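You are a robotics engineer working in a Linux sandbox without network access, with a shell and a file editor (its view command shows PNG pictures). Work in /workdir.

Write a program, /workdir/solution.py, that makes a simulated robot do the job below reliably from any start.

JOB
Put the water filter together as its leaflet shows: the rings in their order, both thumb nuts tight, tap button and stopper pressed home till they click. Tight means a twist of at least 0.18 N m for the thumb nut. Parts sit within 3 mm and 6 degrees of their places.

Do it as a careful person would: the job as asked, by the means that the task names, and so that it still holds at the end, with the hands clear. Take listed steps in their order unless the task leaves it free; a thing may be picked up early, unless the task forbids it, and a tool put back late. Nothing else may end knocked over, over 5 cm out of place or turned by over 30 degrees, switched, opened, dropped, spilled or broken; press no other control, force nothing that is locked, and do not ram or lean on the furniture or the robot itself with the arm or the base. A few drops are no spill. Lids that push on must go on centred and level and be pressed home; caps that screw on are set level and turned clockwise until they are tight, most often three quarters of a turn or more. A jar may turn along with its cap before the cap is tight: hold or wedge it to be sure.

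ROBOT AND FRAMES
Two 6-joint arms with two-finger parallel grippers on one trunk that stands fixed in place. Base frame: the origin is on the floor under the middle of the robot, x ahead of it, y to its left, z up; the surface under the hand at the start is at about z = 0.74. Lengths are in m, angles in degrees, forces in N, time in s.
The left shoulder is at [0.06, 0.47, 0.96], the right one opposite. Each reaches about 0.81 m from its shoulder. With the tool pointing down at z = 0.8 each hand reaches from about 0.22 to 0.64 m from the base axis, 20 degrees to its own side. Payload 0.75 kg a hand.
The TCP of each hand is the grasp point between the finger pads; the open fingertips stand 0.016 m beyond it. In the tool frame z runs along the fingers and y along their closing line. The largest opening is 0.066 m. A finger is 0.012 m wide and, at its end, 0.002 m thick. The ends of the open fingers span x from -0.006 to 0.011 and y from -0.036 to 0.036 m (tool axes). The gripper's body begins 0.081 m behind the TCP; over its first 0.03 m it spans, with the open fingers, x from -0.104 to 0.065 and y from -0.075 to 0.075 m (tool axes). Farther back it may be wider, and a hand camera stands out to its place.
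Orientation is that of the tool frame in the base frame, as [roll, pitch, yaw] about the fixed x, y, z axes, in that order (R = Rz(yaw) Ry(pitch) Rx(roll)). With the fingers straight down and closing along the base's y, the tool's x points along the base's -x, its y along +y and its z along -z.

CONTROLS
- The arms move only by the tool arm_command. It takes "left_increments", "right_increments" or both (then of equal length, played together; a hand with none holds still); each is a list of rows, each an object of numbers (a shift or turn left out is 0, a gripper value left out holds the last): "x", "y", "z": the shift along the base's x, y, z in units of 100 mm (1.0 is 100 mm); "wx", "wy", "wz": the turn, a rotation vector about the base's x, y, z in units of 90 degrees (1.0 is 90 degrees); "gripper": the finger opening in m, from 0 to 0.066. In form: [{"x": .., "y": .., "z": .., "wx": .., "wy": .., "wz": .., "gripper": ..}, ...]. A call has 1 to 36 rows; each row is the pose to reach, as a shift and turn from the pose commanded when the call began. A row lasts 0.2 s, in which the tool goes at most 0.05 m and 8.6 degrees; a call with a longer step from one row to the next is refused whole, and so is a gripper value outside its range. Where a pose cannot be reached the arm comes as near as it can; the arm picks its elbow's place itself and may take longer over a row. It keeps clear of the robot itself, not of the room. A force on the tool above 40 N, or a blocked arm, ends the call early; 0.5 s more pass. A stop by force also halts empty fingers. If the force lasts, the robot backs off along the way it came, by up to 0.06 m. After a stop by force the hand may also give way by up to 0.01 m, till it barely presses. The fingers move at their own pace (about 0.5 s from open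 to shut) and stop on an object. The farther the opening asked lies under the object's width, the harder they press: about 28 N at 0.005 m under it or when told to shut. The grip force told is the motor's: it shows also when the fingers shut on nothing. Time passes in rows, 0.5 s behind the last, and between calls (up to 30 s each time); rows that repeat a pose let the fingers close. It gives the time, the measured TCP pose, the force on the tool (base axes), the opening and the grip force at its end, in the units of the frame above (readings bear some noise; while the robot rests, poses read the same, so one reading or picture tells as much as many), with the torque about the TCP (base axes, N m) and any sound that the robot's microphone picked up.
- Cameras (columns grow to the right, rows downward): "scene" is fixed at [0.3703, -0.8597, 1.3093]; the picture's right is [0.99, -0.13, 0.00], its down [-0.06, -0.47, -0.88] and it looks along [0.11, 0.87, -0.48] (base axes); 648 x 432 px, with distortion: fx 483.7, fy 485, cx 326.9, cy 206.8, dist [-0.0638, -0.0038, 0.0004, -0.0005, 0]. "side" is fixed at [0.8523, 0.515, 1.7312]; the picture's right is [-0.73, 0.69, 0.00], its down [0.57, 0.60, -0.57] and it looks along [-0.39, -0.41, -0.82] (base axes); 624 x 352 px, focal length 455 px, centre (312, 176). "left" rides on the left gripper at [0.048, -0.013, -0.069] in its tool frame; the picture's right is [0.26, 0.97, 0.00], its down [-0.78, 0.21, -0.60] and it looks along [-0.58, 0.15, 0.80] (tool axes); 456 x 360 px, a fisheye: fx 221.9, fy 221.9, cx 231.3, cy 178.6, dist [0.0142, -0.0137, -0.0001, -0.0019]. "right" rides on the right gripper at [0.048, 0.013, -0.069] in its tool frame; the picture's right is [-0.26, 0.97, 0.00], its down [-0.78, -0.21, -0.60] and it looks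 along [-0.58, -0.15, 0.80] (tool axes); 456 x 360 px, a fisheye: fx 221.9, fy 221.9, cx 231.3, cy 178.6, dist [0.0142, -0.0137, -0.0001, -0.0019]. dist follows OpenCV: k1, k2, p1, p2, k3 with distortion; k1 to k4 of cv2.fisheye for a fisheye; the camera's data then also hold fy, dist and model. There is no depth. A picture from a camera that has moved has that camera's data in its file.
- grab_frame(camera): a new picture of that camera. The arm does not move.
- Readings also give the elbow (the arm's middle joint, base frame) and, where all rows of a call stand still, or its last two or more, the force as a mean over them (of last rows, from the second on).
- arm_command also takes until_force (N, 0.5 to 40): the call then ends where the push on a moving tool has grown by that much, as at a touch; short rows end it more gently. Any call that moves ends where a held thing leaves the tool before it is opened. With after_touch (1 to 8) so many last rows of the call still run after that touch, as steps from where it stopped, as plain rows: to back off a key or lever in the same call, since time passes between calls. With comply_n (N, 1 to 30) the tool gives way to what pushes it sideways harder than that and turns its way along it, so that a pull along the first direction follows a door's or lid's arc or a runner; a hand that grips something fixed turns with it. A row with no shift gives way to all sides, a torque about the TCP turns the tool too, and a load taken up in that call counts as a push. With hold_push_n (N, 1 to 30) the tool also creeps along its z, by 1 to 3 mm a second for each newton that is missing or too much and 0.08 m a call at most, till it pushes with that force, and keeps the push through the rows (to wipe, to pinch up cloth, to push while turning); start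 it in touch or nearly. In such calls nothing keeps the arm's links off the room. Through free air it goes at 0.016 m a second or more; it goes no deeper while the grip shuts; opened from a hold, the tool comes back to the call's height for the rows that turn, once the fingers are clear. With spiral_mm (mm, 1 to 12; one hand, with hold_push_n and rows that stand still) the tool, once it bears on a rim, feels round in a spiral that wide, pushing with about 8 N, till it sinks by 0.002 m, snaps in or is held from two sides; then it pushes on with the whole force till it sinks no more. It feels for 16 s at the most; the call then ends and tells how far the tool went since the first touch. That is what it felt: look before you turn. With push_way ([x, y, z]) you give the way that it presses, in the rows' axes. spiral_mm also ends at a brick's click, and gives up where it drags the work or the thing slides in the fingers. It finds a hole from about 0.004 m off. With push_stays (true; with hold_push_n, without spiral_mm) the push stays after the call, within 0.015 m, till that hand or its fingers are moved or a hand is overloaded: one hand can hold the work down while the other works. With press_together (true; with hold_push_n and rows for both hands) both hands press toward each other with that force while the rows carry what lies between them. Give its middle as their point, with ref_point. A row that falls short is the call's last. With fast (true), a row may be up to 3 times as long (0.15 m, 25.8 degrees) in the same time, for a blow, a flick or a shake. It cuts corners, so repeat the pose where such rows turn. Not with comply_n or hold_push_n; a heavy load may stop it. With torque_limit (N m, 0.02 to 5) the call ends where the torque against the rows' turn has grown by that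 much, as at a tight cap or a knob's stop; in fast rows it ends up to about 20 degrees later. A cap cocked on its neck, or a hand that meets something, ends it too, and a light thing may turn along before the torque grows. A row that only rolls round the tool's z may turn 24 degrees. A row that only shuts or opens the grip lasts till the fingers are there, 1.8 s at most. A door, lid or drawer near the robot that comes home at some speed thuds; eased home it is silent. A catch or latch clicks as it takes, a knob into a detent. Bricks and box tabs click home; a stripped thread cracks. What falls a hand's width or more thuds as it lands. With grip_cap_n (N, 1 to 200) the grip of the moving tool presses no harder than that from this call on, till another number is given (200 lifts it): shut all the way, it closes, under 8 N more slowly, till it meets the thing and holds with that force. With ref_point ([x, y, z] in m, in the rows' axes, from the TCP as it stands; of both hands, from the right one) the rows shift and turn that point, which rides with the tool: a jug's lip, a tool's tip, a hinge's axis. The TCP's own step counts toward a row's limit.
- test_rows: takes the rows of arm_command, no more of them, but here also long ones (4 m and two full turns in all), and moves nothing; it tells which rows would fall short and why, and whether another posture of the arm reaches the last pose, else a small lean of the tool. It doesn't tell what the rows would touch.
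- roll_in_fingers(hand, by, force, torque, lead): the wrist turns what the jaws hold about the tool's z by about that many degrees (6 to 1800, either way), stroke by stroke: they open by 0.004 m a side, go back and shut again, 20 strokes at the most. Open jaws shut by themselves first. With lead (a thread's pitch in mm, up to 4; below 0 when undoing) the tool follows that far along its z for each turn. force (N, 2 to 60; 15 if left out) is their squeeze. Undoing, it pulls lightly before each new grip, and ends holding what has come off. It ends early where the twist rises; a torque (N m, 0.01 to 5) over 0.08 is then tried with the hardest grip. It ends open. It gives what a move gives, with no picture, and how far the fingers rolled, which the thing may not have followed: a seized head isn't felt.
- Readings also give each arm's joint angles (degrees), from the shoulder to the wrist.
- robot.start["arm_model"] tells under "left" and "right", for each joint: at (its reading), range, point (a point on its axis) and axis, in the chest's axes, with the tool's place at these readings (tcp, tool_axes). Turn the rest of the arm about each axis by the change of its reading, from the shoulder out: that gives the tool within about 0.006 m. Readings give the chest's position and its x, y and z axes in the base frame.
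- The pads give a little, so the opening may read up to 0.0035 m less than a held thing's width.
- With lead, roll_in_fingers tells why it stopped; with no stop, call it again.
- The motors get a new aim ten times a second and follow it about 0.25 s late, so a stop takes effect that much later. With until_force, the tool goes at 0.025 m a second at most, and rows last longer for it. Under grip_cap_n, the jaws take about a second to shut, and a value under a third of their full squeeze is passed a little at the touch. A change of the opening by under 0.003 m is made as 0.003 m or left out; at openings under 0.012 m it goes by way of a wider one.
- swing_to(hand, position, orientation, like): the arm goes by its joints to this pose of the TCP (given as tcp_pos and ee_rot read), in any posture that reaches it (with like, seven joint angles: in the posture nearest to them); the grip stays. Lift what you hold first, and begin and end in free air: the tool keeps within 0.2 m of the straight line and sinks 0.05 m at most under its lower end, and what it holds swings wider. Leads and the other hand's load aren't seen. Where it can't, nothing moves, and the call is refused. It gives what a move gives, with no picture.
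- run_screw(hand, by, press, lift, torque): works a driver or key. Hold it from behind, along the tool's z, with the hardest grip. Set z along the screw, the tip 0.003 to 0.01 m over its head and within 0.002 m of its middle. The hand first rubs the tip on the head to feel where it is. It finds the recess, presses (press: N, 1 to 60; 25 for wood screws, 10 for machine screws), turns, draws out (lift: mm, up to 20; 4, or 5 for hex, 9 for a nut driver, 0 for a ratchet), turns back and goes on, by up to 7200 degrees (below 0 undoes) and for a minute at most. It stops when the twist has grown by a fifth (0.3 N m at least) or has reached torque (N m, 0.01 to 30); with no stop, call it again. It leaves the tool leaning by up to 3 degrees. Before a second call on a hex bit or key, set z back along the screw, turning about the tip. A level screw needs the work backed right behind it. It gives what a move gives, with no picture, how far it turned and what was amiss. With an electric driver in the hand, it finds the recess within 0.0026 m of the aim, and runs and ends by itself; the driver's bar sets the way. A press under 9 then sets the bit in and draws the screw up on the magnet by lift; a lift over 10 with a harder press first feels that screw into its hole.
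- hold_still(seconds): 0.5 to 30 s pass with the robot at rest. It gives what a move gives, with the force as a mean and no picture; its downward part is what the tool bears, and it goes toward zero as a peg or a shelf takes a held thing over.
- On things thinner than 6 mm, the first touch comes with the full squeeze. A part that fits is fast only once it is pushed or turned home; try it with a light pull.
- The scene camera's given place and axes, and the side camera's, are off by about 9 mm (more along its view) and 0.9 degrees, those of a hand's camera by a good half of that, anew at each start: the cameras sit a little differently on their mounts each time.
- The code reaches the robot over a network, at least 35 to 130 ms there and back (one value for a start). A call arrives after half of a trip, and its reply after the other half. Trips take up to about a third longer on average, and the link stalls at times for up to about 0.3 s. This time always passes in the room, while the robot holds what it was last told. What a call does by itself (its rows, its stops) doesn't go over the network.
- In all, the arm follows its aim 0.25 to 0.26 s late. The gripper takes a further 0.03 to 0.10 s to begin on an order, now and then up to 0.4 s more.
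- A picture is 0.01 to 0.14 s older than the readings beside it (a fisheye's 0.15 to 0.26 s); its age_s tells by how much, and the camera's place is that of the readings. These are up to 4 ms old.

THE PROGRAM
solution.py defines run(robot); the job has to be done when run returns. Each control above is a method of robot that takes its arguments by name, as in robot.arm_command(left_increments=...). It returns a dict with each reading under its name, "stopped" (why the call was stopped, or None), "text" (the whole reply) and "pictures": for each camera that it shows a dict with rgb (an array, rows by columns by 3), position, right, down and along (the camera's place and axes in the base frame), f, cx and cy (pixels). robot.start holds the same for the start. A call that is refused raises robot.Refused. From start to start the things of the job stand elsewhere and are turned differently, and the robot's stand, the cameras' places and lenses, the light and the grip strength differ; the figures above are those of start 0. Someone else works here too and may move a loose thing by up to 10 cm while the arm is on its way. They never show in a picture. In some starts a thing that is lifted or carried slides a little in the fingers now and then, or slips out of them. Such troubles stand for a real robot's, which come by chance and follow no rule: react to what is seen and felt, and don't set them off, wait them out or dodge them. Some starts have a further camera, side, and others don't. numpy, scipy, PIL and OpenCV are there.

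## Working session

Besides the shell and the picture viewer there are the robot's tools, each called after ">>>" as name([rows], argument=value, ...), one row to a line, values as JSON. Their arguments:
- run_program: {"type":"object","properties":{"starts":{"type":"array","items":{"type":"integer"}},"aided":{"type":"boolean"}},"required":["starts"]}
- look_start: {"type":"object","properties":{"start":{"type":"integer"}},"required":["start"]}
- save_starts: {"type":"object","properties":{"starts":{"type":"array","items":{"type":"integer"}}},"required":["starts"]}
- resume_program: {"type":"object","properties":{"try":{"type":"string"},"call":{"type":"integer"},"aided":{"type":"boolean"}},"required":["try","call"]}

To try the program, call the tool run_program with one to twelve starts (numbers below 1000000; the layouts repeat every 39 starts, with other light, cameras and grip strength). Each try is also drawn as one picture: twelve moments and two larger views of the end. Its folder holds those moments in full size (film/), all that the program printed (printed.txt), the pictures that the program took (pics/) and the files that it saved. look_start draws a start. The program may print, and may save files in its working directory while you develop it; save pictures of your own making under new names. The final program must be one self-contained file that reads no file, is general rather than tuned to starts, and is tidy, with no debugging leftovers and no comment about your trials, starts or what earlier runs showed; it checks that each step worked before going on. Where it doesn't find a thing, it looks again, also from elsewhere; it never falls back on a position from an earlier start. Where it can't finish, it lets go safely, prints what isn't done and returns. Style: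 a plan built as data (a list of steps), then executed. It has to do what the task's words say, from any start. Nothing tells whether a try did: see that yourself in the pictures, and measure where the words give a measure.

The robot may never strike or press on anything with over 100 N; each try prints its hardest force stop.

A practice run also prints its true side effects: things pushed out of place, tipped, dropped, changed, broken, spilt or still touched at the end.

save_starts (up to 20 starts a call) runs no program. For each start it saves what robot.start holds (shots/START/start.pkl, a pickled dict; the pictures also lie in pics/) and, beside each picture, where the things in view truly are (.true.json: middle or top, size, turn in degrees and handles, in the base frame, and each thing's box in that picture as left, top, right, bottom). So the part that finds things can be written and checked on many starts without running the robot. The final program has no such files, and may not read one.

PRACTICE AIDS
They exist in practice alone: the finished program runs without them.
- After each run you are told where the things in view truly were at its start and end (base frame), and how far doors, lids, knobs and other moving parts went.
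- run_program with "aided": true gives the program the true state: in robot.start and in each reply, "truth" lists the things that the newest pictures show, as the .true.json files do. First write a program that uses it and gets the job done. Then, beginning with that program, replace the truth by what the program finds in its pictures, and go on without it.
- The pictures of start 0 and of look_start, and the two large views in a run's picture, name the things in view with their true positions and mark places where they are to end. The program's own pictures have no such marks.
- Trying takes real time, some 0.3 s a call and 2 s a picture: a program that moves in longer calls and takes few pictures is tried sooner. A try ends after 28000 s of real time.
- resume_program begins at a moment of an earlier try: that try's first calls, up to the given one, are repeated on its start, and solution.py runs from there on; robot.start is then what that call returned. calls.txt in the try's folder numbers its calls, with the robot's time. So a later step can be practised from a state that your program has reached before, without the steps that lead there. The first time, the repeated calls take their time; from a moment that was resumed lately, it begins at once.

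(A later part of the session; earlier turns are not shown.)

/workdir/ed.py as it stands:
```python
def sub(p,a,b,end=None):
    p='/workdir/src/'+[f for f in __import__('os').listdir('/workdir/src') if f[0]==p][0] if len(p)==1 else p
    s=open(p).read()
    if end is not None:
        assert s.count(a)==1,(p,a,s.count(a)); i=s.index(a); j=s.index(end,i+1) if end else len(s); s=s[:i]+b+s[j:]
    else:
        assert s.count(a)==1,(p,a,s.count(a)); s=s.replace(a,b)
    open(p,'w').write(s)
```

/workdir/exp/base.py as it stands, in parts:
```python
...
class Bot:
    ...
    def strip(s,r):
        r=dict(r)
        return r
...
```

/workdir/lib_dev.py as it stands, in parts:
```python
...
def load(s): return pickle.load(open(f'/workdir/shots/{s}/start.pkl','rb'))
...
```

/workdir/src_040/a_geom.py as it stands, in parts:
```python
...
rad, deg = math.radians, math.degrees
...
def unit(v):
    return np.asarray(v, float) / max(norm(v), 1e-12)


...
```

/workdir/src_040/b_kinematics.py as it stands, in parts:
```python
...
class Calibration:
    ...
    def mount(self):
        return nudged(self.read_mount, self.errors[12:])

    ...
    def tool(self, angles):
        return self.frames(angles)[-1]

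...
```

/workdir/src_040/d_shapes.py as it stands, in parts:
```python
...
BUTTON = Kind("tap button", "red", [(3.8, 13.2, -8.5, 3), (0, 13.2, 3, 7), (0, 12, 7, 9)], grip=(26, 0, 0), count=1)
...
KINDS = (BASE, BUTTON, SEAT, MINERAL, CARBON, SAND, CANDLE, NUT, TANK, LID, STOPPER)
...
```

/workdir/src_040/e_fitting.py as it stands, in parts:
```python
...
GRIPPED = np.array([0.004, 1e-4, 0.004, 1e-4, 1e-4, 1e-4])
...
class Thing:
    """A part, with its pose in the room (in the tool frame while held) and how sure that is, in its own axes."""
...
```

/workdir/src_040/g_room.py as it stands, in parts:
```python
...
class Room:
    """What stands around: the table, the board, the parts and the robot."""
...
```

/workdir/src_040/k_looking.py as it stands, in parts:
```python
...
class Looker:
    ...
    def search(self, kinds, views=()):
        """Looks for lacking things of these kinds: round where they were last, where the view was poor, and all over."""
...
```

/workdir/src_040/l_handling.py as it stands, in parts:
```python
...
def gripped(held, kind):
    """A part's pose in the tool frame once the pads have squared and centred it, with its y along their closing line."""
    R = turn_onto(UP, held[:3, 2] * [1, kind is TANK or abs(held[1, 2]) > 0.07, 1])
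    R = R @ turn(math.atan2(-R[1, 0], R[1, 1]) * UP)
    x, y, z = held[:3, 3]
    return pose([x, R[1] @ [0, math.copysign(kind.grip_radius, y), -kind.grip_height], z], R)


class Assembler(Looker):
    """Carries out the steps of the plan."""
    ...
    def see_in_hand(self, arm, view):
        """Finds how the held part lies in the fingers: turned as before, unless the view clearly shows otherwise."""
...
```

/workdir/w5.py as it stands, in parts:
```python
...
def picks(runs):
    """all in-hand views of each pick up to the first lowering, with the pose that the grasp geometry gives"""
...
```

```bash
cd /workdir; for d in runs/039_* runs/040_*; do echo -n "$d "; awk '/^fit.*tap button/{f=1} /^press/{exit} f' $d/out.txt | grep "=lower\|=check\|plan_move\|see_in_hand" | awk '/see_in_hand/{h=$0} /=lower/{printf "%.1f ", $2*1000} /plan_move/{printf "%s %s ", $2,$3} /=check/{print $0, h}' | cut -c1-200; done; cat src/k_*.py
```

```text
runs/039_start0 left lean6 1.2   =check  1 miss[0.3 0.1 0. ] a0.53       =see_in_hand  [ 3.8  0.3 11.7] ax[-6.   0.2] a0.67 op26.6 
runs/039_start2 left lean12 -0.2   =check  1 miss[0.  0.1 0. ] a0.60       =see_in_hand  [ 3.2  0.4 13.9] ax[-12.8   0.8] a0.69 op26.4 
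runs/039_start20 left lean18 1.0   =check  1 miss[ 0.2 -0.2  0. ] a0.67       =see_in_hand  [ 4.6  0.  14.5] ax[-19.7  -0.2] a0.73 op26.6 
runs/039_start9 right lean30 0.4   =check  1 miss[0.5 0.2 0. ] a0.62       =see_in_hand  [ 2.4  0.2 11.5] ax[-30.   -0.2] a0.64 op26.4 
runs/040_start12 right lean9 21.4 right lean49 -0.4   =check  1 miss[-0.8  0.4  0. ] a0.65       =see_in_hand  [2.9 0.1 8.9] ax[-41.7   0. ] a0.58 op26.7 
runs/040_start13 right lean6 1.3   =check  1 miss[-0.3  0.1  0. ] a0.58       =see_in_hand  [ 2.7  0.1 11.4] ax[-6.1  0. ] a0.66 op26.4 
runs/040_start2 left lean12 1.7   =check  1 miss[ 0.3 -0.   0. ] a0.58       =see_in_hand  [3.6 0.1 9.9] ax[-11.7  -0. ] a0.66 op26.4 
runs/040_start24 right lean6 0.7   =check  1 miss[ 0.1 -0.4  0. ] a0.65       =see_in_hand  [ 3.4  0.  12.8] ax[-6.1  0. ] a0.71 op26.6 
runs/040_start26 left lean18 0.8   =check  1 miss[-0.1  0.   0. ] a0.68       =see_in_hand  [ 3.9  0.  11.6] ax[-18.   0.] a0.70 op26.6 
runs/040_start28 left lean12 1.4   =check  1 miss[-0.3 -0.5  0. ] a0.61       =see_in_hand  [ 3.5  0.1 11.4] ax[-11.6   0. ] a0.66 op26.6 
runs/040_start29 right lean18 0.9   =check  1 miss[-0.3  0.6  0. ] a0.66       =see_in_hand  [ 3.4  0.  11.7] ax[-17.9   0. ] a0.64 op26.4 
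runs/040_start3 left lean25 10.2 8.9 8.2 11.4 -0.5   =check  1 miss[-1.6 -0.5  0. ] a0.77       =see_in_hand  [2.7 0.  9.7] ax[-60.   0.] a0.75 op26.7 
runs/040_start5 left lean30 1.2   =check  1 miss[ 0.5 -0.4  0. ] a0.67       =see_in_hand  [ 3.5  0.  10. ] ax[-30.  -0.] a0.72 op26.5 
runs/040_start6 left lean18 left lean18 left lean18 left lean18 left lean18 left lean18 cpu15  19.8 left lean30 10.0 9.0 9.8 12.0 1.1   =check  1 miss[ 0.6 -2.1  0. ] a0.66       =see_in_hand  [ 5.5  0.1 12.2] ax[-36
runs/040_start7 left lean42 11.4 9.3 9.6 12.5 1.4   =check  1 miss[0.2 0.1 0. ] a0.65       =see_in_hand  [ 3.3  0.  10.6] ax[-41.7  -0. ] a0.69 op26.6 
runs/040_start9 right lean30 0.7   =check  1 miss[1.  1.8 0. ] a0.61       =see_in_hand  [ 2.   0.  12.6] ax[-30.3  -0. ] a0.65 op26.4 
# ---------------------------------------------------------------- looking around

REST = np.radians([5, -28, 112, 0, 95, 5])
TOUR = np.radians([[25, -21, 116, -11, 84, 126], [22, -17, 114, -24, 102, -4], [14, 9, 85, -24, 81, -122],
                   [-6, 36, 47, -29, 92, -122], [-28, 21, 72, -27, 68, -79], [-68, 25, 60, 20, 77, -129],
                   [-56, 13, 74, -2, 97, -47], [-48, -3, 102, 14, 104, 25], [-68, 0, 98, 35, 91, 83],
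                   [-36, 37, 43, 37, 100, 92], [-33, -25, 123, 34, 68, 74], [4, 20, 68, 8, 100, 25]])
MIRROR = {"left": np.ones(6), "right": np.array([-1, 1, 1, -1, 1, -1])}


class Looker:
    """Moves the arms through free air, one at a time, and keeps what is known of the room up to date."""

    def __init__(self, robot):
        self.arms = [Arm(robot, name) for name in HANDS]
        self.room = Room(self.arms)
        self.built, self.last_seen = {}, []

    @property
    def base(self):
        return self.built[BASE, 0]

    def loose(self, kind=None):
        return [thing for thing in self.room.around() if thing not in self.built.values() and kind in (None, thing.kind)]

    def parked(self, arm):
        return abs(arm.angles - REST * MIRROR[arm.name]).max() < rad(5)

    def park(self, arm):
        if not self.parked(arm):
            arm.follow(self.room.route(arm, REST * MIRROR[arm.name], arm.opening))

    def travel(self, arm, posture, opening=None):
        if comfort(posture) < -LEEWAY:
            raise Trouble(f"the {arm.name} arm cannot reach that far")
        self.park(self.arms[arm is self.arms[0]])
        arm.follow(self.room.route(arm, posture, max(arm.opening, opening or 0)), opening)

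    def rise(self, arm, least=0.02, way=UP):
        """Draws the hand straight back, at least so far and till it is in the clear."""
        heights = np.arange(0.005, 0.16, 0.005)
        postures = arm.calibration.angles(shifted(np.tile(arm.tool, (len(heights), 1, 1)), heights[:, None] * way))
        clear = (self.room.clearance(arm, postures, arm.opening, arm.held, leeway=arm.leeway) > 0.012) & (heights >= least)
        count = min(np.append(clear, True).argmax() + 1, np.append(comfort(postures) < -0.7 * arm.leeway, True).argmax())
        if count:
            arm.follow(postures[:count][::-2][::-1])

    def tour(self):
        """Views of the whole table, from both hands."""
        views = []
        for arm in (arm for arm in self.arms if not arm.held):
            postures = TOUR * MIRROR[arm.name]
            for posture in postures[self.room.clearance(arm, postures, WIDE_OPEN) > 0.015] if self.room.things else postures:
                self.travel(arm, posture, WIDE_OPEN)
                views.append(arm.look())
        return views

    def look_at(self, point, distance, count=2, arms=None):
        """Views of a point from different sides."""
        views = []
        for _ in range(count):
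            choices = [(*viewpoint(self.room, arm, point, distance, views), arm) for arm in arms or self.arms if not arm.held]
            _, posture, arm = min(choices, key=lambda choice: choice[0])
            if posture is not None:
                self.travel(arm, posture, WIDE_OPEN)
                views.append(arm.look())
        return views

    def survey(self):
        """Calibrates the arms and finds the things."""
        views, calibrations = self.tour(), [arm.calibration for arm in self.arms]
        for arm in calibrations:
            own = [view for view in views if view.calibration is arm]
            mount = mount_from_fingers([view.picture for view in own], arm.read_mount, own[-1].opening)
            arm.expected[12:] = arm.errors[12:] = difference(arm.read_mount, mount)
        doubtful = take_stock(self.room, views)
        self.built[BASE, 0] = self.room.things[0]
        for arm in self.arms:
            views += self.look_at(carry(self.base.pose, [0.03, 0, 0.15]), 0.1, 4, [arm])
        adjust(views, self.room.things, (4, 3, 2, 2), cameras=True, calibrations=calibrations)
        if agreement(views, self.base, self.room.things) < 0.3:
            raise Trouble("the filter's base was not found")
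        self.settle_doubts(doubtful)
        self.search(KINDS, views)

    def forget(self, thing):
        if thing in self.room.things:
            self.room.things.remove(thing)
            self.last_seen.append(thing.place)

    def inspect(self, thing):
        """Looks at a part from near by. Gives it as it truly lies, or None if it is not there."""
        views = self.look_at(thing.place + thing.kind.top * UP, 0.035 + thing.kind.radius)
        known = thing in self.room.things
        self.room.things = [other for other in self.room.things if other is not thing]
        if thing.kind.colour:
            kinds = [kind for kind in KINDS if kind.colour == thing.kind.colour and self.room.lacks(kind)]
            score, found = recognise(self.room, views, kinds, thing.place, guess=thing)
        else:
            found = replace(thing, spread=LOOSE)
            score = refit(views, found, self.room.things)
        if score < (0.35 if known and norm(found.place - thing.place) < 0.0025 else 0.5):
            self.last_seen.append(thing.place)
            return None
        found.doubted = False
        self.room.things.append(found)
        return found

    def settle_doubts(self, guesses):
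        for guess in guesses:
            if self.room.lacks(guess.kind) and self.room.gap_at(guess.place) > 0.004 and not self.inspect(guess):
                self.last_seen.pop()

    def search(self, kinds, views=()):
        """Looks for lacking things of these kinds: round where they were last, where the view was poor, and all over."""
        views, places, self.last_seen = list(views), self.last_seen, []
        for look in ("near", "hidden", "all", "hidden"):
            if not any(self.room.lacks(kind) for kind in kinds):
                break
            if look == "near":
                new = [view for place in places for view in self.look_at(np.r_[place[:2], PART_HEIGHT], 0.17, 3)]
            elif look == "all":
                views, new = [], self.tour()
            else:
                new = [view for place in (hidden_places(self.room, views)[:4] if views else ())
                       for view in self.look_at(np.r_[place, PART_HEIGHT], 0.14)]
            if new:
                views += new
                self.take_in(views)

    def take_in(self, views):
        """Drops the things that the views show to be gone, and adds those that are new."""
        for thing in self.loose():
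            near = [view for view in best_views(views, thing.place, self.room.around(thing), 3)
                    if norm(view.camera()[:3, 3] - thing.place) < 0.33]
            if len(near) > 1 and agreement(near, thing, self.room.things) < 0.15:
                self.forget(thing)
        find_large(self.room, views)
        self.settle_doubts(find_small(self.room, views))

    def assembly(self, spread):
        """The base and what is built on it, as one thing."""
        places = carry(inverse(self.base.pose), [part.place for part in self.built.values()])
        tubes = [part.kind.tubes + [0, 0, z, z, x, y] for part, (x, y, z) in zip(self.built.values(), places)]
        return Thing(Kind("filter", None, 1e3 * np.vstack(tubes)), self.base.pose, spread)

    def apart_from_base(self):
        return [thing for thing in self.room.things if thing not in self.built.values()]

    def base_stands(self, view):
        """Whether a view shows the base where it is thought to be."""
        seen = self.assembly(STANDING * [0.1, 0.1, 1, 1, 1, 0.2])
        return (refit([view], seen, self.apart_from_base(), (5, 3, 2, 2)) > 0.3
                and norm(carry(seen.pose - self.base.pose, RODS.tubes[:, [4, 5, 3]]), axis=1).max() < 0.002)

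    def shift_base(self, new):
        change = new @ inverse(self.base.pose)
        for thing in self.built.values():
            thing.pose = change @ thing.pose

    def measure_base(self, views, guesses):
        """Moves the base to where the views show it, starting from guessed poses. Tells whether they do show it."""
        assembly = self.assembly(STANDING)
        trials = [replace(assembly, pose=guess) for guess in guesses]
        scores = [refit(views, trial, self.apart_from_base()) for trial in trials]
        if max(scores) > 0.33:
            self.shift_base(trials[np.argmax(scores)].pose)
        return max(scores) > 0.33

    def find_base_again(self):
        """Makes sure where the base stands, in case it has been moved."""
        def look_closely():
            views = self.look_at(carry(self.base.pose, [0.03, 0, 0.19]), 0.12, 5)
            return self.measure_base(views, [self.base.pose @ spun(angle) for angle in (0, 0.1, -0.1)])

        if self.built and not look_closely():
            views = self.tour()
            found = find_base(views, Overhead(views)).pose
            if not (self.measure_base(views, [found, pose(found[:3, 3], self.base.pose[:3, :3])]) and look_closely()):
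                raise Trouble("the filter's base is not where it was")
```

```bash
cd /workdir; cat w5.py w6.py; grep -n "PINCH =" src/*.py; cat src/c_*.py | sed -n 1,75p
```

```text
from dev import *
import copy
def picks(runs):
    """all in-hand views of each pick up to the first lowering, with the pose that the grasp geometry gives"""
    out=[]
    for run in runs:
        R=Run(run)
        for n,s in enumerate(R.snaps):
            if s['name']=='pick':
                nx=[]
                for x in R.snaps[n+1:]:
                    if x['name'] in('lower','recover','pick'): break
                    if x['name']=='see_in_hand': nx.append(x)
                if not nx: continue
                c1=nx[0]['call']; R.set(s['call']); kind,P=s['thing'][0]
                V=[R.view(x['call']-1) for x in nx[:3] if R.log[x['call']-1][0]=='grab_frame']
                if not V: continue
                h=V[0].h; j=[k for k in range(s['call'],c1) if R.log[k][0]=='arm_command' and R.log[k][1].get(h+'_increments',[{}])[-1].get('gripper')==0][-1]
                r=R.log[j][2]; c=copy.deepcopy(R.cals[h]); T=c.tool(c.read_angles(pose(r[h+'_tcp_pos'],eul(r[h+'_ee_rot']))))
                for v in V: v.calibration=c; v.known=(None,None); v.picture.smooth=None; v.truth=None
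                out.append(dict(run=run[5:],kind=kind,views=V,raw=inverse(T)@P,tilt=tilt_of(P),call=c1))
    return out
if __name__=='__main__':
    P=picks(sorted(sum((glob.glob(f'runs/{a}*') for a in sys.argv[1:]),[]))); pickle.dump(P,open('v/picks.pkl','wb')); print(len(P))
from dev import *
import types
P=pickle.load(open('v/picks.pkl','rb'))
def test(kind,name=None,show=False):
    E=[]
    for p in P:
        if p['kind']!=(name or kind.name): continue
        nom=gripped(p['raw'],kind); t=Thing(kind,nom.copy(),GRIPPED,p['views'][0].calibration); es=[]
        for v in p['views']:
            v.picture.smooth=cv2.GaussianBlur(v.picture.rgb.astype(np.float32),(0,0),0.7); T=v.calibration.tool(v.angles)
            try: Assembler.see_in_hand(types.SimpleNamespace(room=Room([])),types.SimpleNamespace(held=t,tool=T,opening=v.opening),v)
            except Trouble: print('trouble')
            R=nom[:3,:3]; d=difference(nom,t.pose); zz=kind.top if kind.name=="ceramic candle" else kind.bottom; top=R.T@(carry(t.pose,zz*UP)-carry(nom,zz*UP)); s=np.sign(R[0,0])
            es.append(np.r_[top*1e3*[s,s,1],np.degrees(d[3:5])*s,agreement([v],t)]); v.picture.smooth=None; v.picture.likenesses={}
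        E.append(es[0]); es=np.array(es)
        if show or abs(es[:,3:5]).max()>1.5 or np.ptp(es[:,:3],axis=0).max()>1.2 or es[:,5].min()<0.5 or kind.count==1: print('   ',p['run'],p['call'],v.h,'lean %.0f'%deg(math.atan2(-nom[0,2],-nom[2,2])),'tilt %.0f'%p['tilt'],*es.round(1))
    E=np.array(E); m=np.median(E,0); print(kind.name,len(E),'median',m,'mad',1.5*np.median(abs(E-m),0),'max',abs(E).max(0))
if __name__=='__main__':
    for k in [KINDS[int(i)] for i in sys.argv[1:]] or KINDS[1:]: test(k)
src/c_camera.py:3:PINCH = np.array([0.003, 0.0, 0.011])
# ---------------------------------------------------------------- cameras

PINCH = np.array([0.003, 0.0, 0.011])
# A finger in the tool frame, y counted outward from its pad: three outline edges, and two convex blocks.
FINGER_EDGES = 1e-3 * np.array([[[8.3, 2.9, 13.5], [13.8, 15.0, -14.6]],
                                [[5.3, 0.1, 15.9], [-0.1, 0.0, 15.6]],
                                [[-2.7, 0.2, 13.3], [-23.2, 6.1, -42.2]]])
FINGER_BLOCKS = [1e-3 * np.array(corners) for corners in (
    [[7.4, 0, 16], [-1.9, 0, 15.6], [7.8, 1.9, 16], [-1.9, 1.9, 15.6], [-28.2, 7.6, -57], [-28.2, 27, -42],
     [19.7, 27, -42], [21.5, 8, -57], [-28.2, 8, -80], [-28.2, 27, -80], [21, 27, -80], [21, 8, -80]],
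    [[x, y, z] for y in (6, 27) for x, z in ((15, -38), (25, -45), (29, -52), (28, -60), (21, -68), (10, -60))])]
FINGER_PLANES = [np.unique(ConvexHull(corners).equations.round(6), axis=0) for corners in FINGER_BLOCKS]

COLOURS = {
    "blue": lambda r, g, b: ((b - r) / b - 0.05) / 0.2,
    "red": lambda r, g, b: np.minimum(((r - g) / r - 0.08) / 0.1, ((b - g) / r + 0.12) / 0.08),
    "yellow": lambda r, g, b: ((g - b - 1.2 * (r - g).clip(0)) / g - 0.15) / 0.15,
    "black": lambda r, g, b: np.minimum((150 - r) / 40, (0.35 - abs(r - b) / r) / 0.1),
    "white": lambda r, g, b: np.minimum((b - 80) / 40, (0.3 - abs(r - b) / r) / 0.15),
}
TINTS = ("blue", "red", "yellow", "black")


class Picture:
    """One picture with its lens. Points are in the camera's own frame."""

    def __init__(self, data):
        self.rgb = np.asarray(data["rgb"], np.uint8)
        self.height, self.width = self.rgb.shape[:2]
        self.focal = np.array([data["f"], data.get("fy", data["f"])], float)
        self.centre = np.array([data["cx"], data["cy"]], float)
        self.fisheye = data.get("model") == "fisheye"
        self.dist = np.asarray(data.get("dist", np.zeros(5)), float)
        axes = np.column_stack([data["right"], data["down"], data["along"]])
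        self.read_pose = pose(data["position"], Rotation.from_matrix(axes).as_matrix())
        self.smooth = cv2.GaussianBlur(self.rgb.astype(np.float32), (0, 0), 0.7)
        self.likenesses = {}

    def project(self, P):
        P = np.asarray(P, float)
        k = self.dist
        if self.fisheye:
            r = np.hypot(P[..., 0], P[..., 1]) + 1e-12
            a = np.minimum(np.arctan2(r, P[..., 2]), 1.35)
            s = a * a
            xy = P[..., :2] * (a * (1 + s * (k[0] + s * (k[1] + s * (k[2] + s * k[3])))) / r)[..., None]
        else:
            x, y = np.moveaxis(np.clip(P[..., :2] / np.maximum(P[..., 2:], 1e-6), -1.1, 1.1), -1, 0)
            s = x * x + y * y
            gain = 1 + s * (k[0] + s * (k[1] + s * k[4]))
            xy = np.stack([x * gain + 2 * k[2] * x * y + k[3] * (s + 2 * x * x),
                           y * gain + k[2] * (s + 2 * y * y) + 2 * k[3] * x * y], -1)
        return xy * self.focal + self.centre

    def rays(self, pixels):
        pixels = np.asarray(pixels, float).reshape(-1, 1, 2)
        K = np.array([[self.focal[0], 0, self.centre[0]], [0, self.focal[1], self.centre[1]], [0, 0, 1]])
        undistort = cv2.fisheye.undistortPoints if self.fisheye else cv2.undistortPoints
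        xy = undistort(pixels, K, self.dist).reshape(-1, 2)
        rays = np.column_stack([xy, np.ones(len(xy))])
        return rays / norm(rays, axis=1, keepdims=True)

    def slopes(self, P):
        """Derivative of the pixel by the point, as an array [point, pixel axis, space axis]."""
        steps = 1e-5 * np.eye(3)[:, None]
        return np.moveaxis(self.project(P + steps) - self.project(P), 0, -1) / 1e-5

    def contains(self, pixels, margin=3):
        inside = np.all((pixels > margin) & (pixels < [self.width - margin, self.height - margin]), axis=-1)
        return inside & ((not self.fisheye) | (norm(pixels - self.centre, axis=-1) < 1.06 * self.focal[0] - margin))

    def sample(self, pixels, image=None):
        image = self.smooth if image is None else image
        return cv2.remap(image, pixels.astype(np.float32), None, cv2.INTER_LINEAR, borderMode=cv2.BORDER_REPLICATE)
```

```bash
cd /workdir; python w5.py 039 040; cat > y5.py <<'E'
from dev import *
import types
P=pickle.load(open('v/picks.pkl','rb'))
for kind in KINDS[1:]:
    E=[]
    for p in P:
        if p['kind']!=kind.name: continue
        nom=gripped(p['raw'],kind); v=p['views'][0]; t=Thing(kind,nom.copy(),GRIPPED,v.calibration)
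        v.picture.smooth=cv2.GaussianBlur(v.picture.rgb.astype(np.float32),(0,0),0.7); T=v.calibration.tool(v.angles)
        try: Assembler.see_in_hand(types.SimpleNamespace(room=Room([])),types.SimpleNamespace(held=t,tool=T,opening=v.opening),v)
        except Trouble: continue
        ray=unit((nom[:3,3]-v.calibration.mount()[:3,3])*[1,0,1]); ac=np.cross([0,1,0],ray); d=(t.place-nom[:3,3])*1e3
        E.append([d@ray,d@ac,deg(math.atan2(-nom[0,2],-nom[2,2]))]); v.picture.smooth=None; v.picture.likenesses={}
        if kind is BUTTON: print('  ',p['run'],v.h,np.round(E[-1],1))
    E=np.array(E); m=np.median(E,0); print(kind.name,len(E),'along/across median',m[:2],'mad',1.5*np.median(abs(E-m),0)[:2], 'lean<20',np.median(E[E[:,2]<20],0)[:2],'lean>30',np.median(E[E[:,2]>=29],0)[:2])
E
python y5.py 2>&1 | grep -v Warn
```

```text
258
   039_start0 left [-1.6 -0.8  6.2]
   039_start2 left [-1.1  0.7 11.8]
   039_start20 left [-1.2 -0.2 18.2]
   039_start9 right [ 0.7 -0.1 29.7]
   040_start12 right [ -2.7  -2.5 123.1]
   040_start12 right [-1.1 -0.5 84. ]
   040_start12 right [-2.4 -0.7 41.7]
   040_start13 right [-1.  -0.4 53.8]
   040_start13 right [-0.6 -0.5  6.1]
   040_start2 left [-2.5 -0.2 11.7]
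   040_start24 right [-1.1  0.2 43.9]
   040_start24 right [-1.3  0.   6.1]
   040_start26 left [-1.2 -0.8 18. ]
   040_start28 left [-2.1 -0.6 11.6]
   040_start29 right [-0.5 -0.5 17.9]
   040_start3 left [ 0.2  0.2 60. ]
   040_start5 left [-1.8  0.1 29.2]
   040_start5 left [-1.3 -1.  30. ]
   040_start6 left [  0.    0.6 173.5]
   040_start6 left [-1.8 -0.7 30.2]
   040_start7 left [-2.  -0.8 41.7]
   040_start9 right [ 1.4 -1.3 30.3]
tap button 22 along/across median [-1.18 -0.51] mad [0.94 0.5 ] lean<20 [-1.21 -0.51] lean>30 [-1.1  -0.51]
rubber seat 32 along/across median [-0.2  -0.62] mad [0.66 0.36] lean<20 [-0.27 -0.63] lean>30 [ 0.03 -0.54]
mineral ring 31 along/across median [-0.67 -0.56] mad [0.99 0.41] lean<20 [-0.75 -0.54] lean>30 [-0.01 -0.6 ]
carbon ring 31 along/across median [-0.5  -0.49] mad [0.61 0.28] lean<20 [-0.54 -0.52] lean>30 [-0.34 -0.35]
sand ring 30 along/across median [-0.43 -0.49] mad [0.78 0.42] lean<20 [-0.64 -0.26] lean>30 [-0.21 -0.58]
ceramic candle 32 along/across median [-0.07 -0.02] mad [0.67 0.26] lean<20 [ 0.02 -0.04] lean>30 [-0.32 -0.  ]
thumb nut 30 along/across median [-0.74 -0.61] mad [0.98 0.36] lean<20 [-0.74 -0.61] lean>30 [-0.52 -0.63]
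upper tank 17 along/across median [2.55 2.45] mad [2.54 1.83] lean<20 [5.47 2.12] lean>30 [1.7  3.21]
tank lid 14 along/across median [ 0.02 -0.51] mad [0.77 0.39] lean<20 [-0.02 -0.17] lean>30 [ 0.47 -0.51]
filler stopper 19 along/across median [-0.25 -0.65] mad [0.83 1.09] lean<20 [-0.81  0.18] lean>30 [ 0.05 -0.82]
```

```bash
cd /workdir; python - <<'E'
from ed import sub
sub('d','[(3.8, 13.2, -8.5, 3), (0, 13.2, 3, 7), (0, 12, 7, 9)]','[(3.8, 13.4, -8.5, 3), (0, 13.4, 3, 7), (0, 12.2, 7, 9)]')
E
sed -i 's/for kind in KINDS\[1:\]:/for kind in [KINDS[int(i)] for i in sys.argv[1:]]:/; s/np.round(E\[-1\],1))/np.round(E[-1],1),round(a,2))/; s/        E.append(\[d@ray/        a=agreement([v],t); E.append([d@ray/' y5.py; python y5.py 1 2>&1 | grep -v Warn; awk '/^prepare/{f=1} /^fit/{exit} f' runs/040_start26/out.txt | cut -c1-170;  awk '/^prepare/{f=1} /^fit/{exit} f' runs/040_start24/out.txt | cut -c1-170 | grep -v "rec \|close_in\|see_in\|=lower"
```

```text
   039_start0 left [-0.9 -0.8  6.2] 0.59
   039_start2 left [-0.4  0.6 11.8] 0.52
   039_start20 left [-0.5 -0.3 18.2] 0.7
   039_start9 right [ 1.4 -0.1 29.7] 0.61
   040_start12 right [ -1.4  -2.5 123.1] 0.35
   040_start12 right [-0.7 -0.5 84. ] 0.66
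   040_start12 right [-1.9 -0.7 41.7] 0.68
   040_start13 right [-1.1 -0.4 53.8] 0.66
   040_start13 right [ 0.3 -0.6  6.1] 0.63
   040_start2 left [-1.8 -0.2 11.7] 0.58
   040_start24 right [-0.4  0.2 43.9] 0.55
   040_start24 right [-0.3 -0.1  6.1] 0.68
   040_start26 left [-0.2 -0.9 18. ] 0.66
   040_start28 left [-1.5 -0.6 11.6] 0.67
   040_start29 right [ 0.2 -0.6 17.9] 0.68
   040_start3 left [ 0.8  0.2 60. ] 0.61
   040_start5 left [-1.1 -0.  29.2] 0.7
   040_start5 left [-0.6 -1.  30. ] 0.67
   040_start6 left [  1.1   0.6 173.5] 0.4
   040_start6 left [-1.1 -0.8 30.2] 0.65
   040_start7 left [-1.7 -0.8 41.7] 0.65
   040_start9 right [ 2.  -1.3 30.3] 0.63
tap button 22 along/across median [-0.56 -0.53] mad [1.05 0.51] lean<20 [-0.42 -0.57] lean>30 [-0.74 -0.49]
prepare [71 182s] 
  rec 0.594 filler stopper[666.7, -129.4, 752.4]t180
  =inspect filler stopper[666.7, -129.4, 752.4]t180 from filler stopper[666.8, -129.2, 752.5]t180 true[-0.7, -0.6, -0.4]t180 
  fetch [76 220s] filler stopper[666.7, -129.4, 752.4]t180
    =plan_fetch right lean42 c4.7 ->([0.39, -0.3, 0.76], 180)  
    pick [76 220s] filler stopper[666.7, -129.4, 752.4]t180 right lean42 c4.7 ->([0.39, -0.3, 0.76], 180)
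      XX pick Trouble there is no clear way for the right arm
recover [76 220s] 
find_base_again [79 233s] 
  =measure_base  True [479.  -71.2] -178.7 a0.55 
prepare [93 276s] 
  rec 0.6133 filler stopper[666.9, -129.7, 752.5]t180
  =inspect filler stopper[666.9, -129.7, 752.5]t180 from filler stopper[666.7, -129.4, 752.4]t180 true[-0.9, -0.3, -0.5]t180 
  fetch [100 318s] filler stopper[666.9, -129.7, 752.5]t180
    =plan_fetch right lean40 c4.6 ->([0.39, -0.3, 0.76], 180)  cpu3
    pick [100 318s] filler stopper[666.9, -129.7, 752.5]t180 right lean40 c4.6 ->([0.39, -0.3, 0.76], 180)
      =close_in 0.0007553 aside[ 0.1 -0.9] 
      =see_in_hand  [ 3.3  0.7 11.1] ax[39.2 -6.2] a0.72 op38.8 
    set_down [114 340s] right
      =lower 0.02089  
prepare [69 175s] 
  =inspect tap button[651.0, -60.4, 748.5]t0 from tap button[650.0, -61.1, 748.5]t0  
  fetch [74 199s] tap button[651.0, -60.4, 748.5]t0
    =plan_fetch   
    =find_blocker base[511.1, -39.1, 752.2]t0  cpu6
    draw_base [74 199s] 
      =base_stands  True a0.48 
      find_base_again [91 238s] 
        =measure_base  True [469.2 -41.2] -179.8 a0.46 
    =plan_fetch right lean41 c6.8 ->([0.37, -0.21, 0.76], 0)  
    =find_blocker base[469.2, -41.2, 752.1]t0  cpu6
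    draw_base [105 282s] 
      =inspect rubber seat[314.8, -26.9, 756.7]t0 from rubber seat[314.6, -27.1, 756.5]t0 true[3.2, -0.1, -0.7]t0 
      fetch [114 322s] rubber seat[314.8, -26.9, 756.7]t0
        =plan_fetch left lean0 c2.1 ->([0.4, 0.26, 0.76], 0)  
        pick [114 322s] rubber seat[314.8, -26.9, 756.7]t0 left lean0 c2.1 ->([0.4, 0.26, 0.76], 0)
        set_down [126 341s] left
      =base_stands  True a0.50 
      find_base_again [150 389s] 
        =measure_base  True [423.  -45.7] -179.7 a0.48 
    =plan_fetch right lean45 c4.9 ->([0.37, -0.24, 0.76], 0)  
    pick [164 432s] tap button[651.0, -60.4, 748.5]t0 right lean45 c4.9 ->([0.37, -0.24, 0.76], 0)
    set_down [177 458s] right
  =inspect carbon ring[630.2, 101.9, 761.1]t0 from carbon ring[630.3, 101.5, 760.9]t0 true[2.8, 1.1, -0.1]t0 
  fetch [190 500s] carbon ring[630.2, 101.9, 761.1]t0
    =plan_fetch left lean24 c6.3 ->([0.35, 0.36, 0.76], 0)  
    =find_blocker upper tank[587.3, 247.0, 805.2]t0  cpu4
    =inspect upper tank[586.9, 247.6, 805.0]t0 from upper tank[587.3, 247.0, 805.2]t0 true[2.1, 0.4, -1.0]t0 
    fetch [194 516s] upper tank[586.9, 247.6, 805.0]t0
      =plan_fetch   
      =find_blocker thumb nut[539.6, 371.8, 760.0]t0  
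      =plan_fetch   
      =find_blocker thumb nut[539.6, 371.8, 760.0]t0  
      =plan_fetch   
      =find_blocker thumb nut[539.6, 371.8, 760.0]t0  
      XX fetch Trouble the upper tank is out of reach
recover [194 516s] 
find_base_again [197 528s] 
  =measure_base  True [422.9 -45.6] -179.7 a0.47 
prepare [212 576s] 
  =inspect carbon ring[629.9, 102.0, 761.0]t0 from carbon ring[630.2, 101.9, 761.1]t0 true[3.1, 1.0, -0.0]t0 
  fetch [218 600s] carbon ring[629.9, 102.0, 761.0]t0
    =plan_fetch left lean24 c6.3 ->([0.35, 0.36, 0.76], 0)  
    =find_blocker upper tank[586.9, 247.6, 805.0]t0  cpu4
    =inspect upper tank[587.0, 247.3, 805.3]t0 from upper tank[586.9, 247.6, 805.0]t0 true[2.0, 0.7, -1.3]t0 
    fetch [222 616s] upper tank[587.0, 247.3, 805.3]t0
      =plan_fetch   
      =find_blocker thumb nut[539.6, 371.8, 760.0]t0  
      =plan_fetch   
      =find_blocker thumb nut[539.6, 371.8, 760.0]t0  
      =plan_fetch   
      =find_blocker thumb nut[539.6, 371.8, 760.0]t0  
      XX fetch Trouble the upper tank is out of reach
recover [222 616s] 
find_base_again [225 629s] 
  =measure_base  True [423.  -45.7] -179.5 a0.45 
prepare [238 670s] 
  =inspect carbon ring[630.1, 101.8, 761.0]t0 from carbon ring[629.9, 102.0, 761.0]t0 true[2.9, 1.2, 0.0]t0 
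  fetch [244 696s] carbon ring[630.1, 101.8, 761.0]t0
    =plan_fetch left lean24 c6.5 ->([0.35, 0.36, 0.76], 0)  
    =find_blocker upper tank[587.0, 247.3, 805.3]t0  cpu3
    =inspect upper tank[587.4, 247.2, 804.9]t0 from upper tank[587.0, 247.3, 805.3]t0 true[1.6, 0.8, -0.9]t0 
    fetch [249 713s] upper tank[587.4, 247.2, 804.9]t0
      =plan_fetch   
      =find_blocker thumb nut[539.6, 371.8, 760.0]t0  
      =plan_fetch   
      =find_blocker thumb nut[539.6, 371.8, 760.0]t0  
      =plan_fetch   
      =find_blocker thumb nut[539.6, 371.8, 760.0]t0  
      XX fetch Trouble the upper tank is out of reach
recover [249 713s] 
find_base_again [252 724s] 
  =measure_base  True [423.  -45.5] -179.6 a0.51 
prepare [265 764s] 
  =inspect carbon ring[630.2, 101.9, 760.9]t0 from carbon ring[630.1, 101.8, 761.0]t0 true[2.8, 1.1, 0.1]t0 
  fetch [271 790s] carbon ring[630.2, 101.9, 760.9]t0
    =plan_fetch left lean25 c7.0 ->([0.35, 0.36, 0.76], 0)  
    =find_blocker upper tank[587.4, 247.2, 804.9]t0  cpu4
    =inspect upper tank[587.0, 247.5, 805.0]t0 from upper tank[587.4, 247.2, 804.9]t0 true[2.0, 0.5, -1.0]t0 
    fetch [275 807s] upper tank[587.0, 247.5, 805.0]t0
      =plan_fetch   
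      =find_blocker thumb nut[539.6, 371.8, 760.0]t0  
      =plan_fetch   
      =find_blocker thumb nut[539.6, 371.8, 760.0]t0  
      =plan_fetch   
      =find_blocker thumb nut[539.6, 371.8, 760.0]t0  
      XX fetch Trouble the upper tank is out of reach
recover [275 807s] 
find_base_again [278 819s] 
  =measure_base  True [423.1 -45.5] -179.5 a0.45 
prepare [290 853s] 
  =inspect carbon ring[630.0, 101.7, 761.0]t0 from carbon ring[630.2, 101.9, 760.9]t0 true[3.0, 1.3, -0.0]t0 
  fetch [296 874s] carbon ring[630.0, 101.7, 761.0]t0
    =plan_fetch left lean25 c6.7 ->([0.35, 0.36, 0.76], 0)  
    =find_blocker upper tank[587.0, 247.5, 805.0]t0  cpu3
    =inspect upper tank[587.2, 247.1, 805.2]t0 from upper tank[587.0, 247.5, 805.0]t0 true[1.8, 0.9, -1.2]t0 
    fetch [300 889s] upper tank[587.2, 247.1, 805.2]t0
      =plan_fetch   
      =find_blocker thumb nut[539.6, 371.8, 760.0]t0  
      =plan_fetch   
      =find_blocker thumb nut[539.6, 371.8, 760.0]t0  
      =plan_fetch   
      =find_blocker thumb nut[539.6, 371.8, 760.0]t0  
      XX fetch Trouble the upper tank is out of reach
recover [300 889s] 
find_base_again [303 900s] 
  =measure_base  True [422.9 -45.7] -179.5 a0.45 
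prepare [317 946s] 
  =inspect carbon ring[630.1, 102.2, 760.8]t0 from carbon ring[630.0, 101.7, 761.0]t0 true[2.9, 0.8, 0.2]t0 
  fetch [323 968s] carbon ring[630.1, 102.2, 760.8]t0
    =plan_fetch left lean24 c7.5 ->([0.35, 0.36, 0.76], 0)  
    =find_blocker upper tank[587.2, 247.1, 805.2]t0  cpu3
    =inspect upper tank[587.4, 247.3, 804.9]t0 from upper tank[587.2, 247.1, 805.2]t0 true[1.6, 0.7, -0.9]t0 
    fetch [329 988s] upper tank[587.4, 247.3, 804.9]t0
      =plan_fetch   
      =find_blocker thumb nut[539.6, 371.8, 760.0]t0  
      =plan_fetch   
      =find_blocker thumb nut[539.6, 371.8, 760.0]t0  
      =plan_fetch   
      =find_blocker thumb nut[539.6, 371.8, 760.0]t0  
      XX fetch Trouble the upper tank is out of reach
recover [329 988s] 
find_base_again [332 1000s] 
  =measure_base  True [422.9 -45.3] -179.6 a0.46 
prepare [348 1056s] 
  =inspect carbon ring[629.9, 102.2, 760.8]t0 from carbon ring[630.1, 102.2, 760.8]t0 true[3.1, 0.8, 0.2]t0 
  fetch [354 1082s] carbon ring[629.9, 102.2, 760.8]t0
    =plan_fetch left lean23 c7.1 ->([0.35, 0.36, 0.76], 0)  
    =find_blocker upper tank[587.4, 247.3, 804.9]t0  cpu4
    =inspect upper tank[587.0, 247.4, 805.2]t0 from upper tank[587.4, 247.3, 804.9]t0 true[2.0, 0.6, -1.2]t0 
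    fetch [358 1098s] upper tank[587.0, 247.4, 805.2]t0
      =plan_fetch   
      =find_blocker thumb nut[539.6, 371.8, 760.0]t0  
      =plan_fetch   
      =find_blocker thumb nut[539.6, 371.8, 760.0]t0  
      =plan_fetch   
      =find_blocker thumb nut[539.6, 371.8, 760.0]t0  
      XX fetch Trouble the upper tank is out of reach
```

```bash
cd /workdir; grep -h "!!" runs/0[34]*/out.txt | sed 's/!! [0-9]* //; s/row [0-9]*/row N/; s/^ *//' | cut -c1-130 | sort | uniq -c | sort -rn | head -20; grep -c "" runs/040_start2/calls.txt; for d in runs/039_* runs/040_*; do grep -H "see_in_hand" $d/out.txt | python3 -c "
import sys,re
last=None
for l in open('$d/out.txt'):
    if l.strip().startswith('pick'): last=None; nm=l.split(']')[1].split('[')[0]; call=l.split('[')[1].split()[0]
    m=re.search(r'see_in_hand +\[(.*?)\] ax\[(.*?)\]',l)
    if m:
        v=[float(x) for x in (m[1]+' '+m[2]).split()]
        if last and (max(abs(a-b) for a,b in zip(v[:3],last[:3]))>2.2 or max(abs(a-b) for a,b in zip(v[3:],last[3:]))>5): print('$d'[5:],call,nm,last,'->',v)
        last=v
"; done
```

```text
     56 None stopped in row N (right hand): the torque grew by the amount asked; the commanded pose is now the measured one
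     39 snap None
     26 None stopped in row N (left hand): the torque grew by the amount asked; the commanded pose is now the measured one
      1 None stopped in row N (right hand): the held thing left the tool; the commanded pose is now the measured one
      1 None stopped in row N (left hand): the held thing left the tool; the commanded pose is now the measured one
      1 None stopped in row N (left hand): the force on the tool passed its limit at 41 N (the readings are from after the stop); the comm
1301
039_start0 493  carbon ring [3.0, 0.4, 9.6, 0.5, 0.0] -> [3.0, 0.5, 12.2, 0.9, -0.3]
039_start0 763  ceramic candle [3.3, 0.3, 25.0, -7.0, 0.4] -> [5.0, -1.5, 22.5, -7.7, 3.1]
039_start0 763  ceramic candle [3.9, 0.3, 23.1, -6.3, 0.3] -> [6.2, 1.2, 22.3, -9.3, -1.1]
039_start0 955  thumb nut [3.0, 0.5, 10.7, 1.2, 0.3] -> [5.3, 0.3, 7.8, -1.0, -3.8]
039_start0 1249  upper tank [9.4, -80.6, 50.8, -12.0, -4.1] -> [11.8, -80.7, 49.1, -11.3, -4.8]
039_start0 1306  tank lid [9.2, 0.1, 14.2, -47.4, 0.3] -> [9.2, 0.0, 18.5, -44.0, -0.0]
039_start20 1108  upper tank [34.0, -83.4, 34.6, -47.6, -0.3] -> [37.6, -80.7, 38.2, -46.6, -3.7]
039_start20 1108  upper tank [37.6, -80.7, 38.2, -46.6, -3.7] -> [35.1, -83.8, 35.7, -44.5, -1.2]
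039_start20 1108  upper tank [35.1, -83.8, 35.7, -44.5, -1.2] -> [35.0, -81.4, 40.1, -44.1, -3.1]
039_start20 1251  filler stopper [5.3, -0.6, 14.8, -44.5, 4.8] -> [7.6, 0.1, 11.5, -44.6, 4.3]
039_start20 1251  filler stopper [7.6, 0.1, 11.5, -44.6, 4.3] -> [5.3, -0.3, 15.1, -43.9, 4.4]
039_start9 127  rubber seat [5.9, -0.2, 14.6, -54.3, 0.2] -> [12.6, 6.3, 1.2, -57.3, -1.6]
039_start9 127  rubber seat [12.6, 6.3, 1.2, -57.3, -1.6] -> [14.5, 8.0, -2.0, -57.5, -1.4]
040_start12 1068  upper tank [17.9, -81.9, 45.8, -23.6, -2.7] -> [19.7, -81.2, 49.2, -24.4, -3.4]
040_start2 1119  upper tank [23.3, -81.3, 46.0, -30.1, -3.2] -> [23.1, -80.7, 49.4, -30.4, -3.6]
040_start24 1361  upper tank [26.2, 80.3, 46.9, -29.0, 5.0] -> [24.5, 80.2, 49.2, -26.2, 5.1]
040_start29 1133  tank lid [7.3, 0.1, 18.6, -29.7, -0.0] -> [10.5, 0.1, 22.8, -29.7, -0.0]
040_start29 1133  tank lid [10.5, 0.1, 22.8, -29.7, -0.0] -> [12.0, 0.1, 28.3, -28.7, -0.0]
040_start29 1226  filler stopper [7.8, 0.0, 15.7, -42.3, 0.0] -> [12.3, 0.0, 18.4, -40.3, 0.0]
040_start6 374  tap button [4.8, 0.1, 12.6, -30.2, -0.0] -> [5.3, 0.0, 12.5, -36.1, -0.0]
040_start6 1517  upper tank [23.9, -83.9, 49.8, -27.7, -0.9] -> [23.8, -83.4, 52.1, -27.7, -0.7]
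040_start7 1488  upper tank [35.2, -82.2, 35.6, -47.1, -1.4] -> [38.9, -80.2, 37.8, -46.5, -4.4]
```

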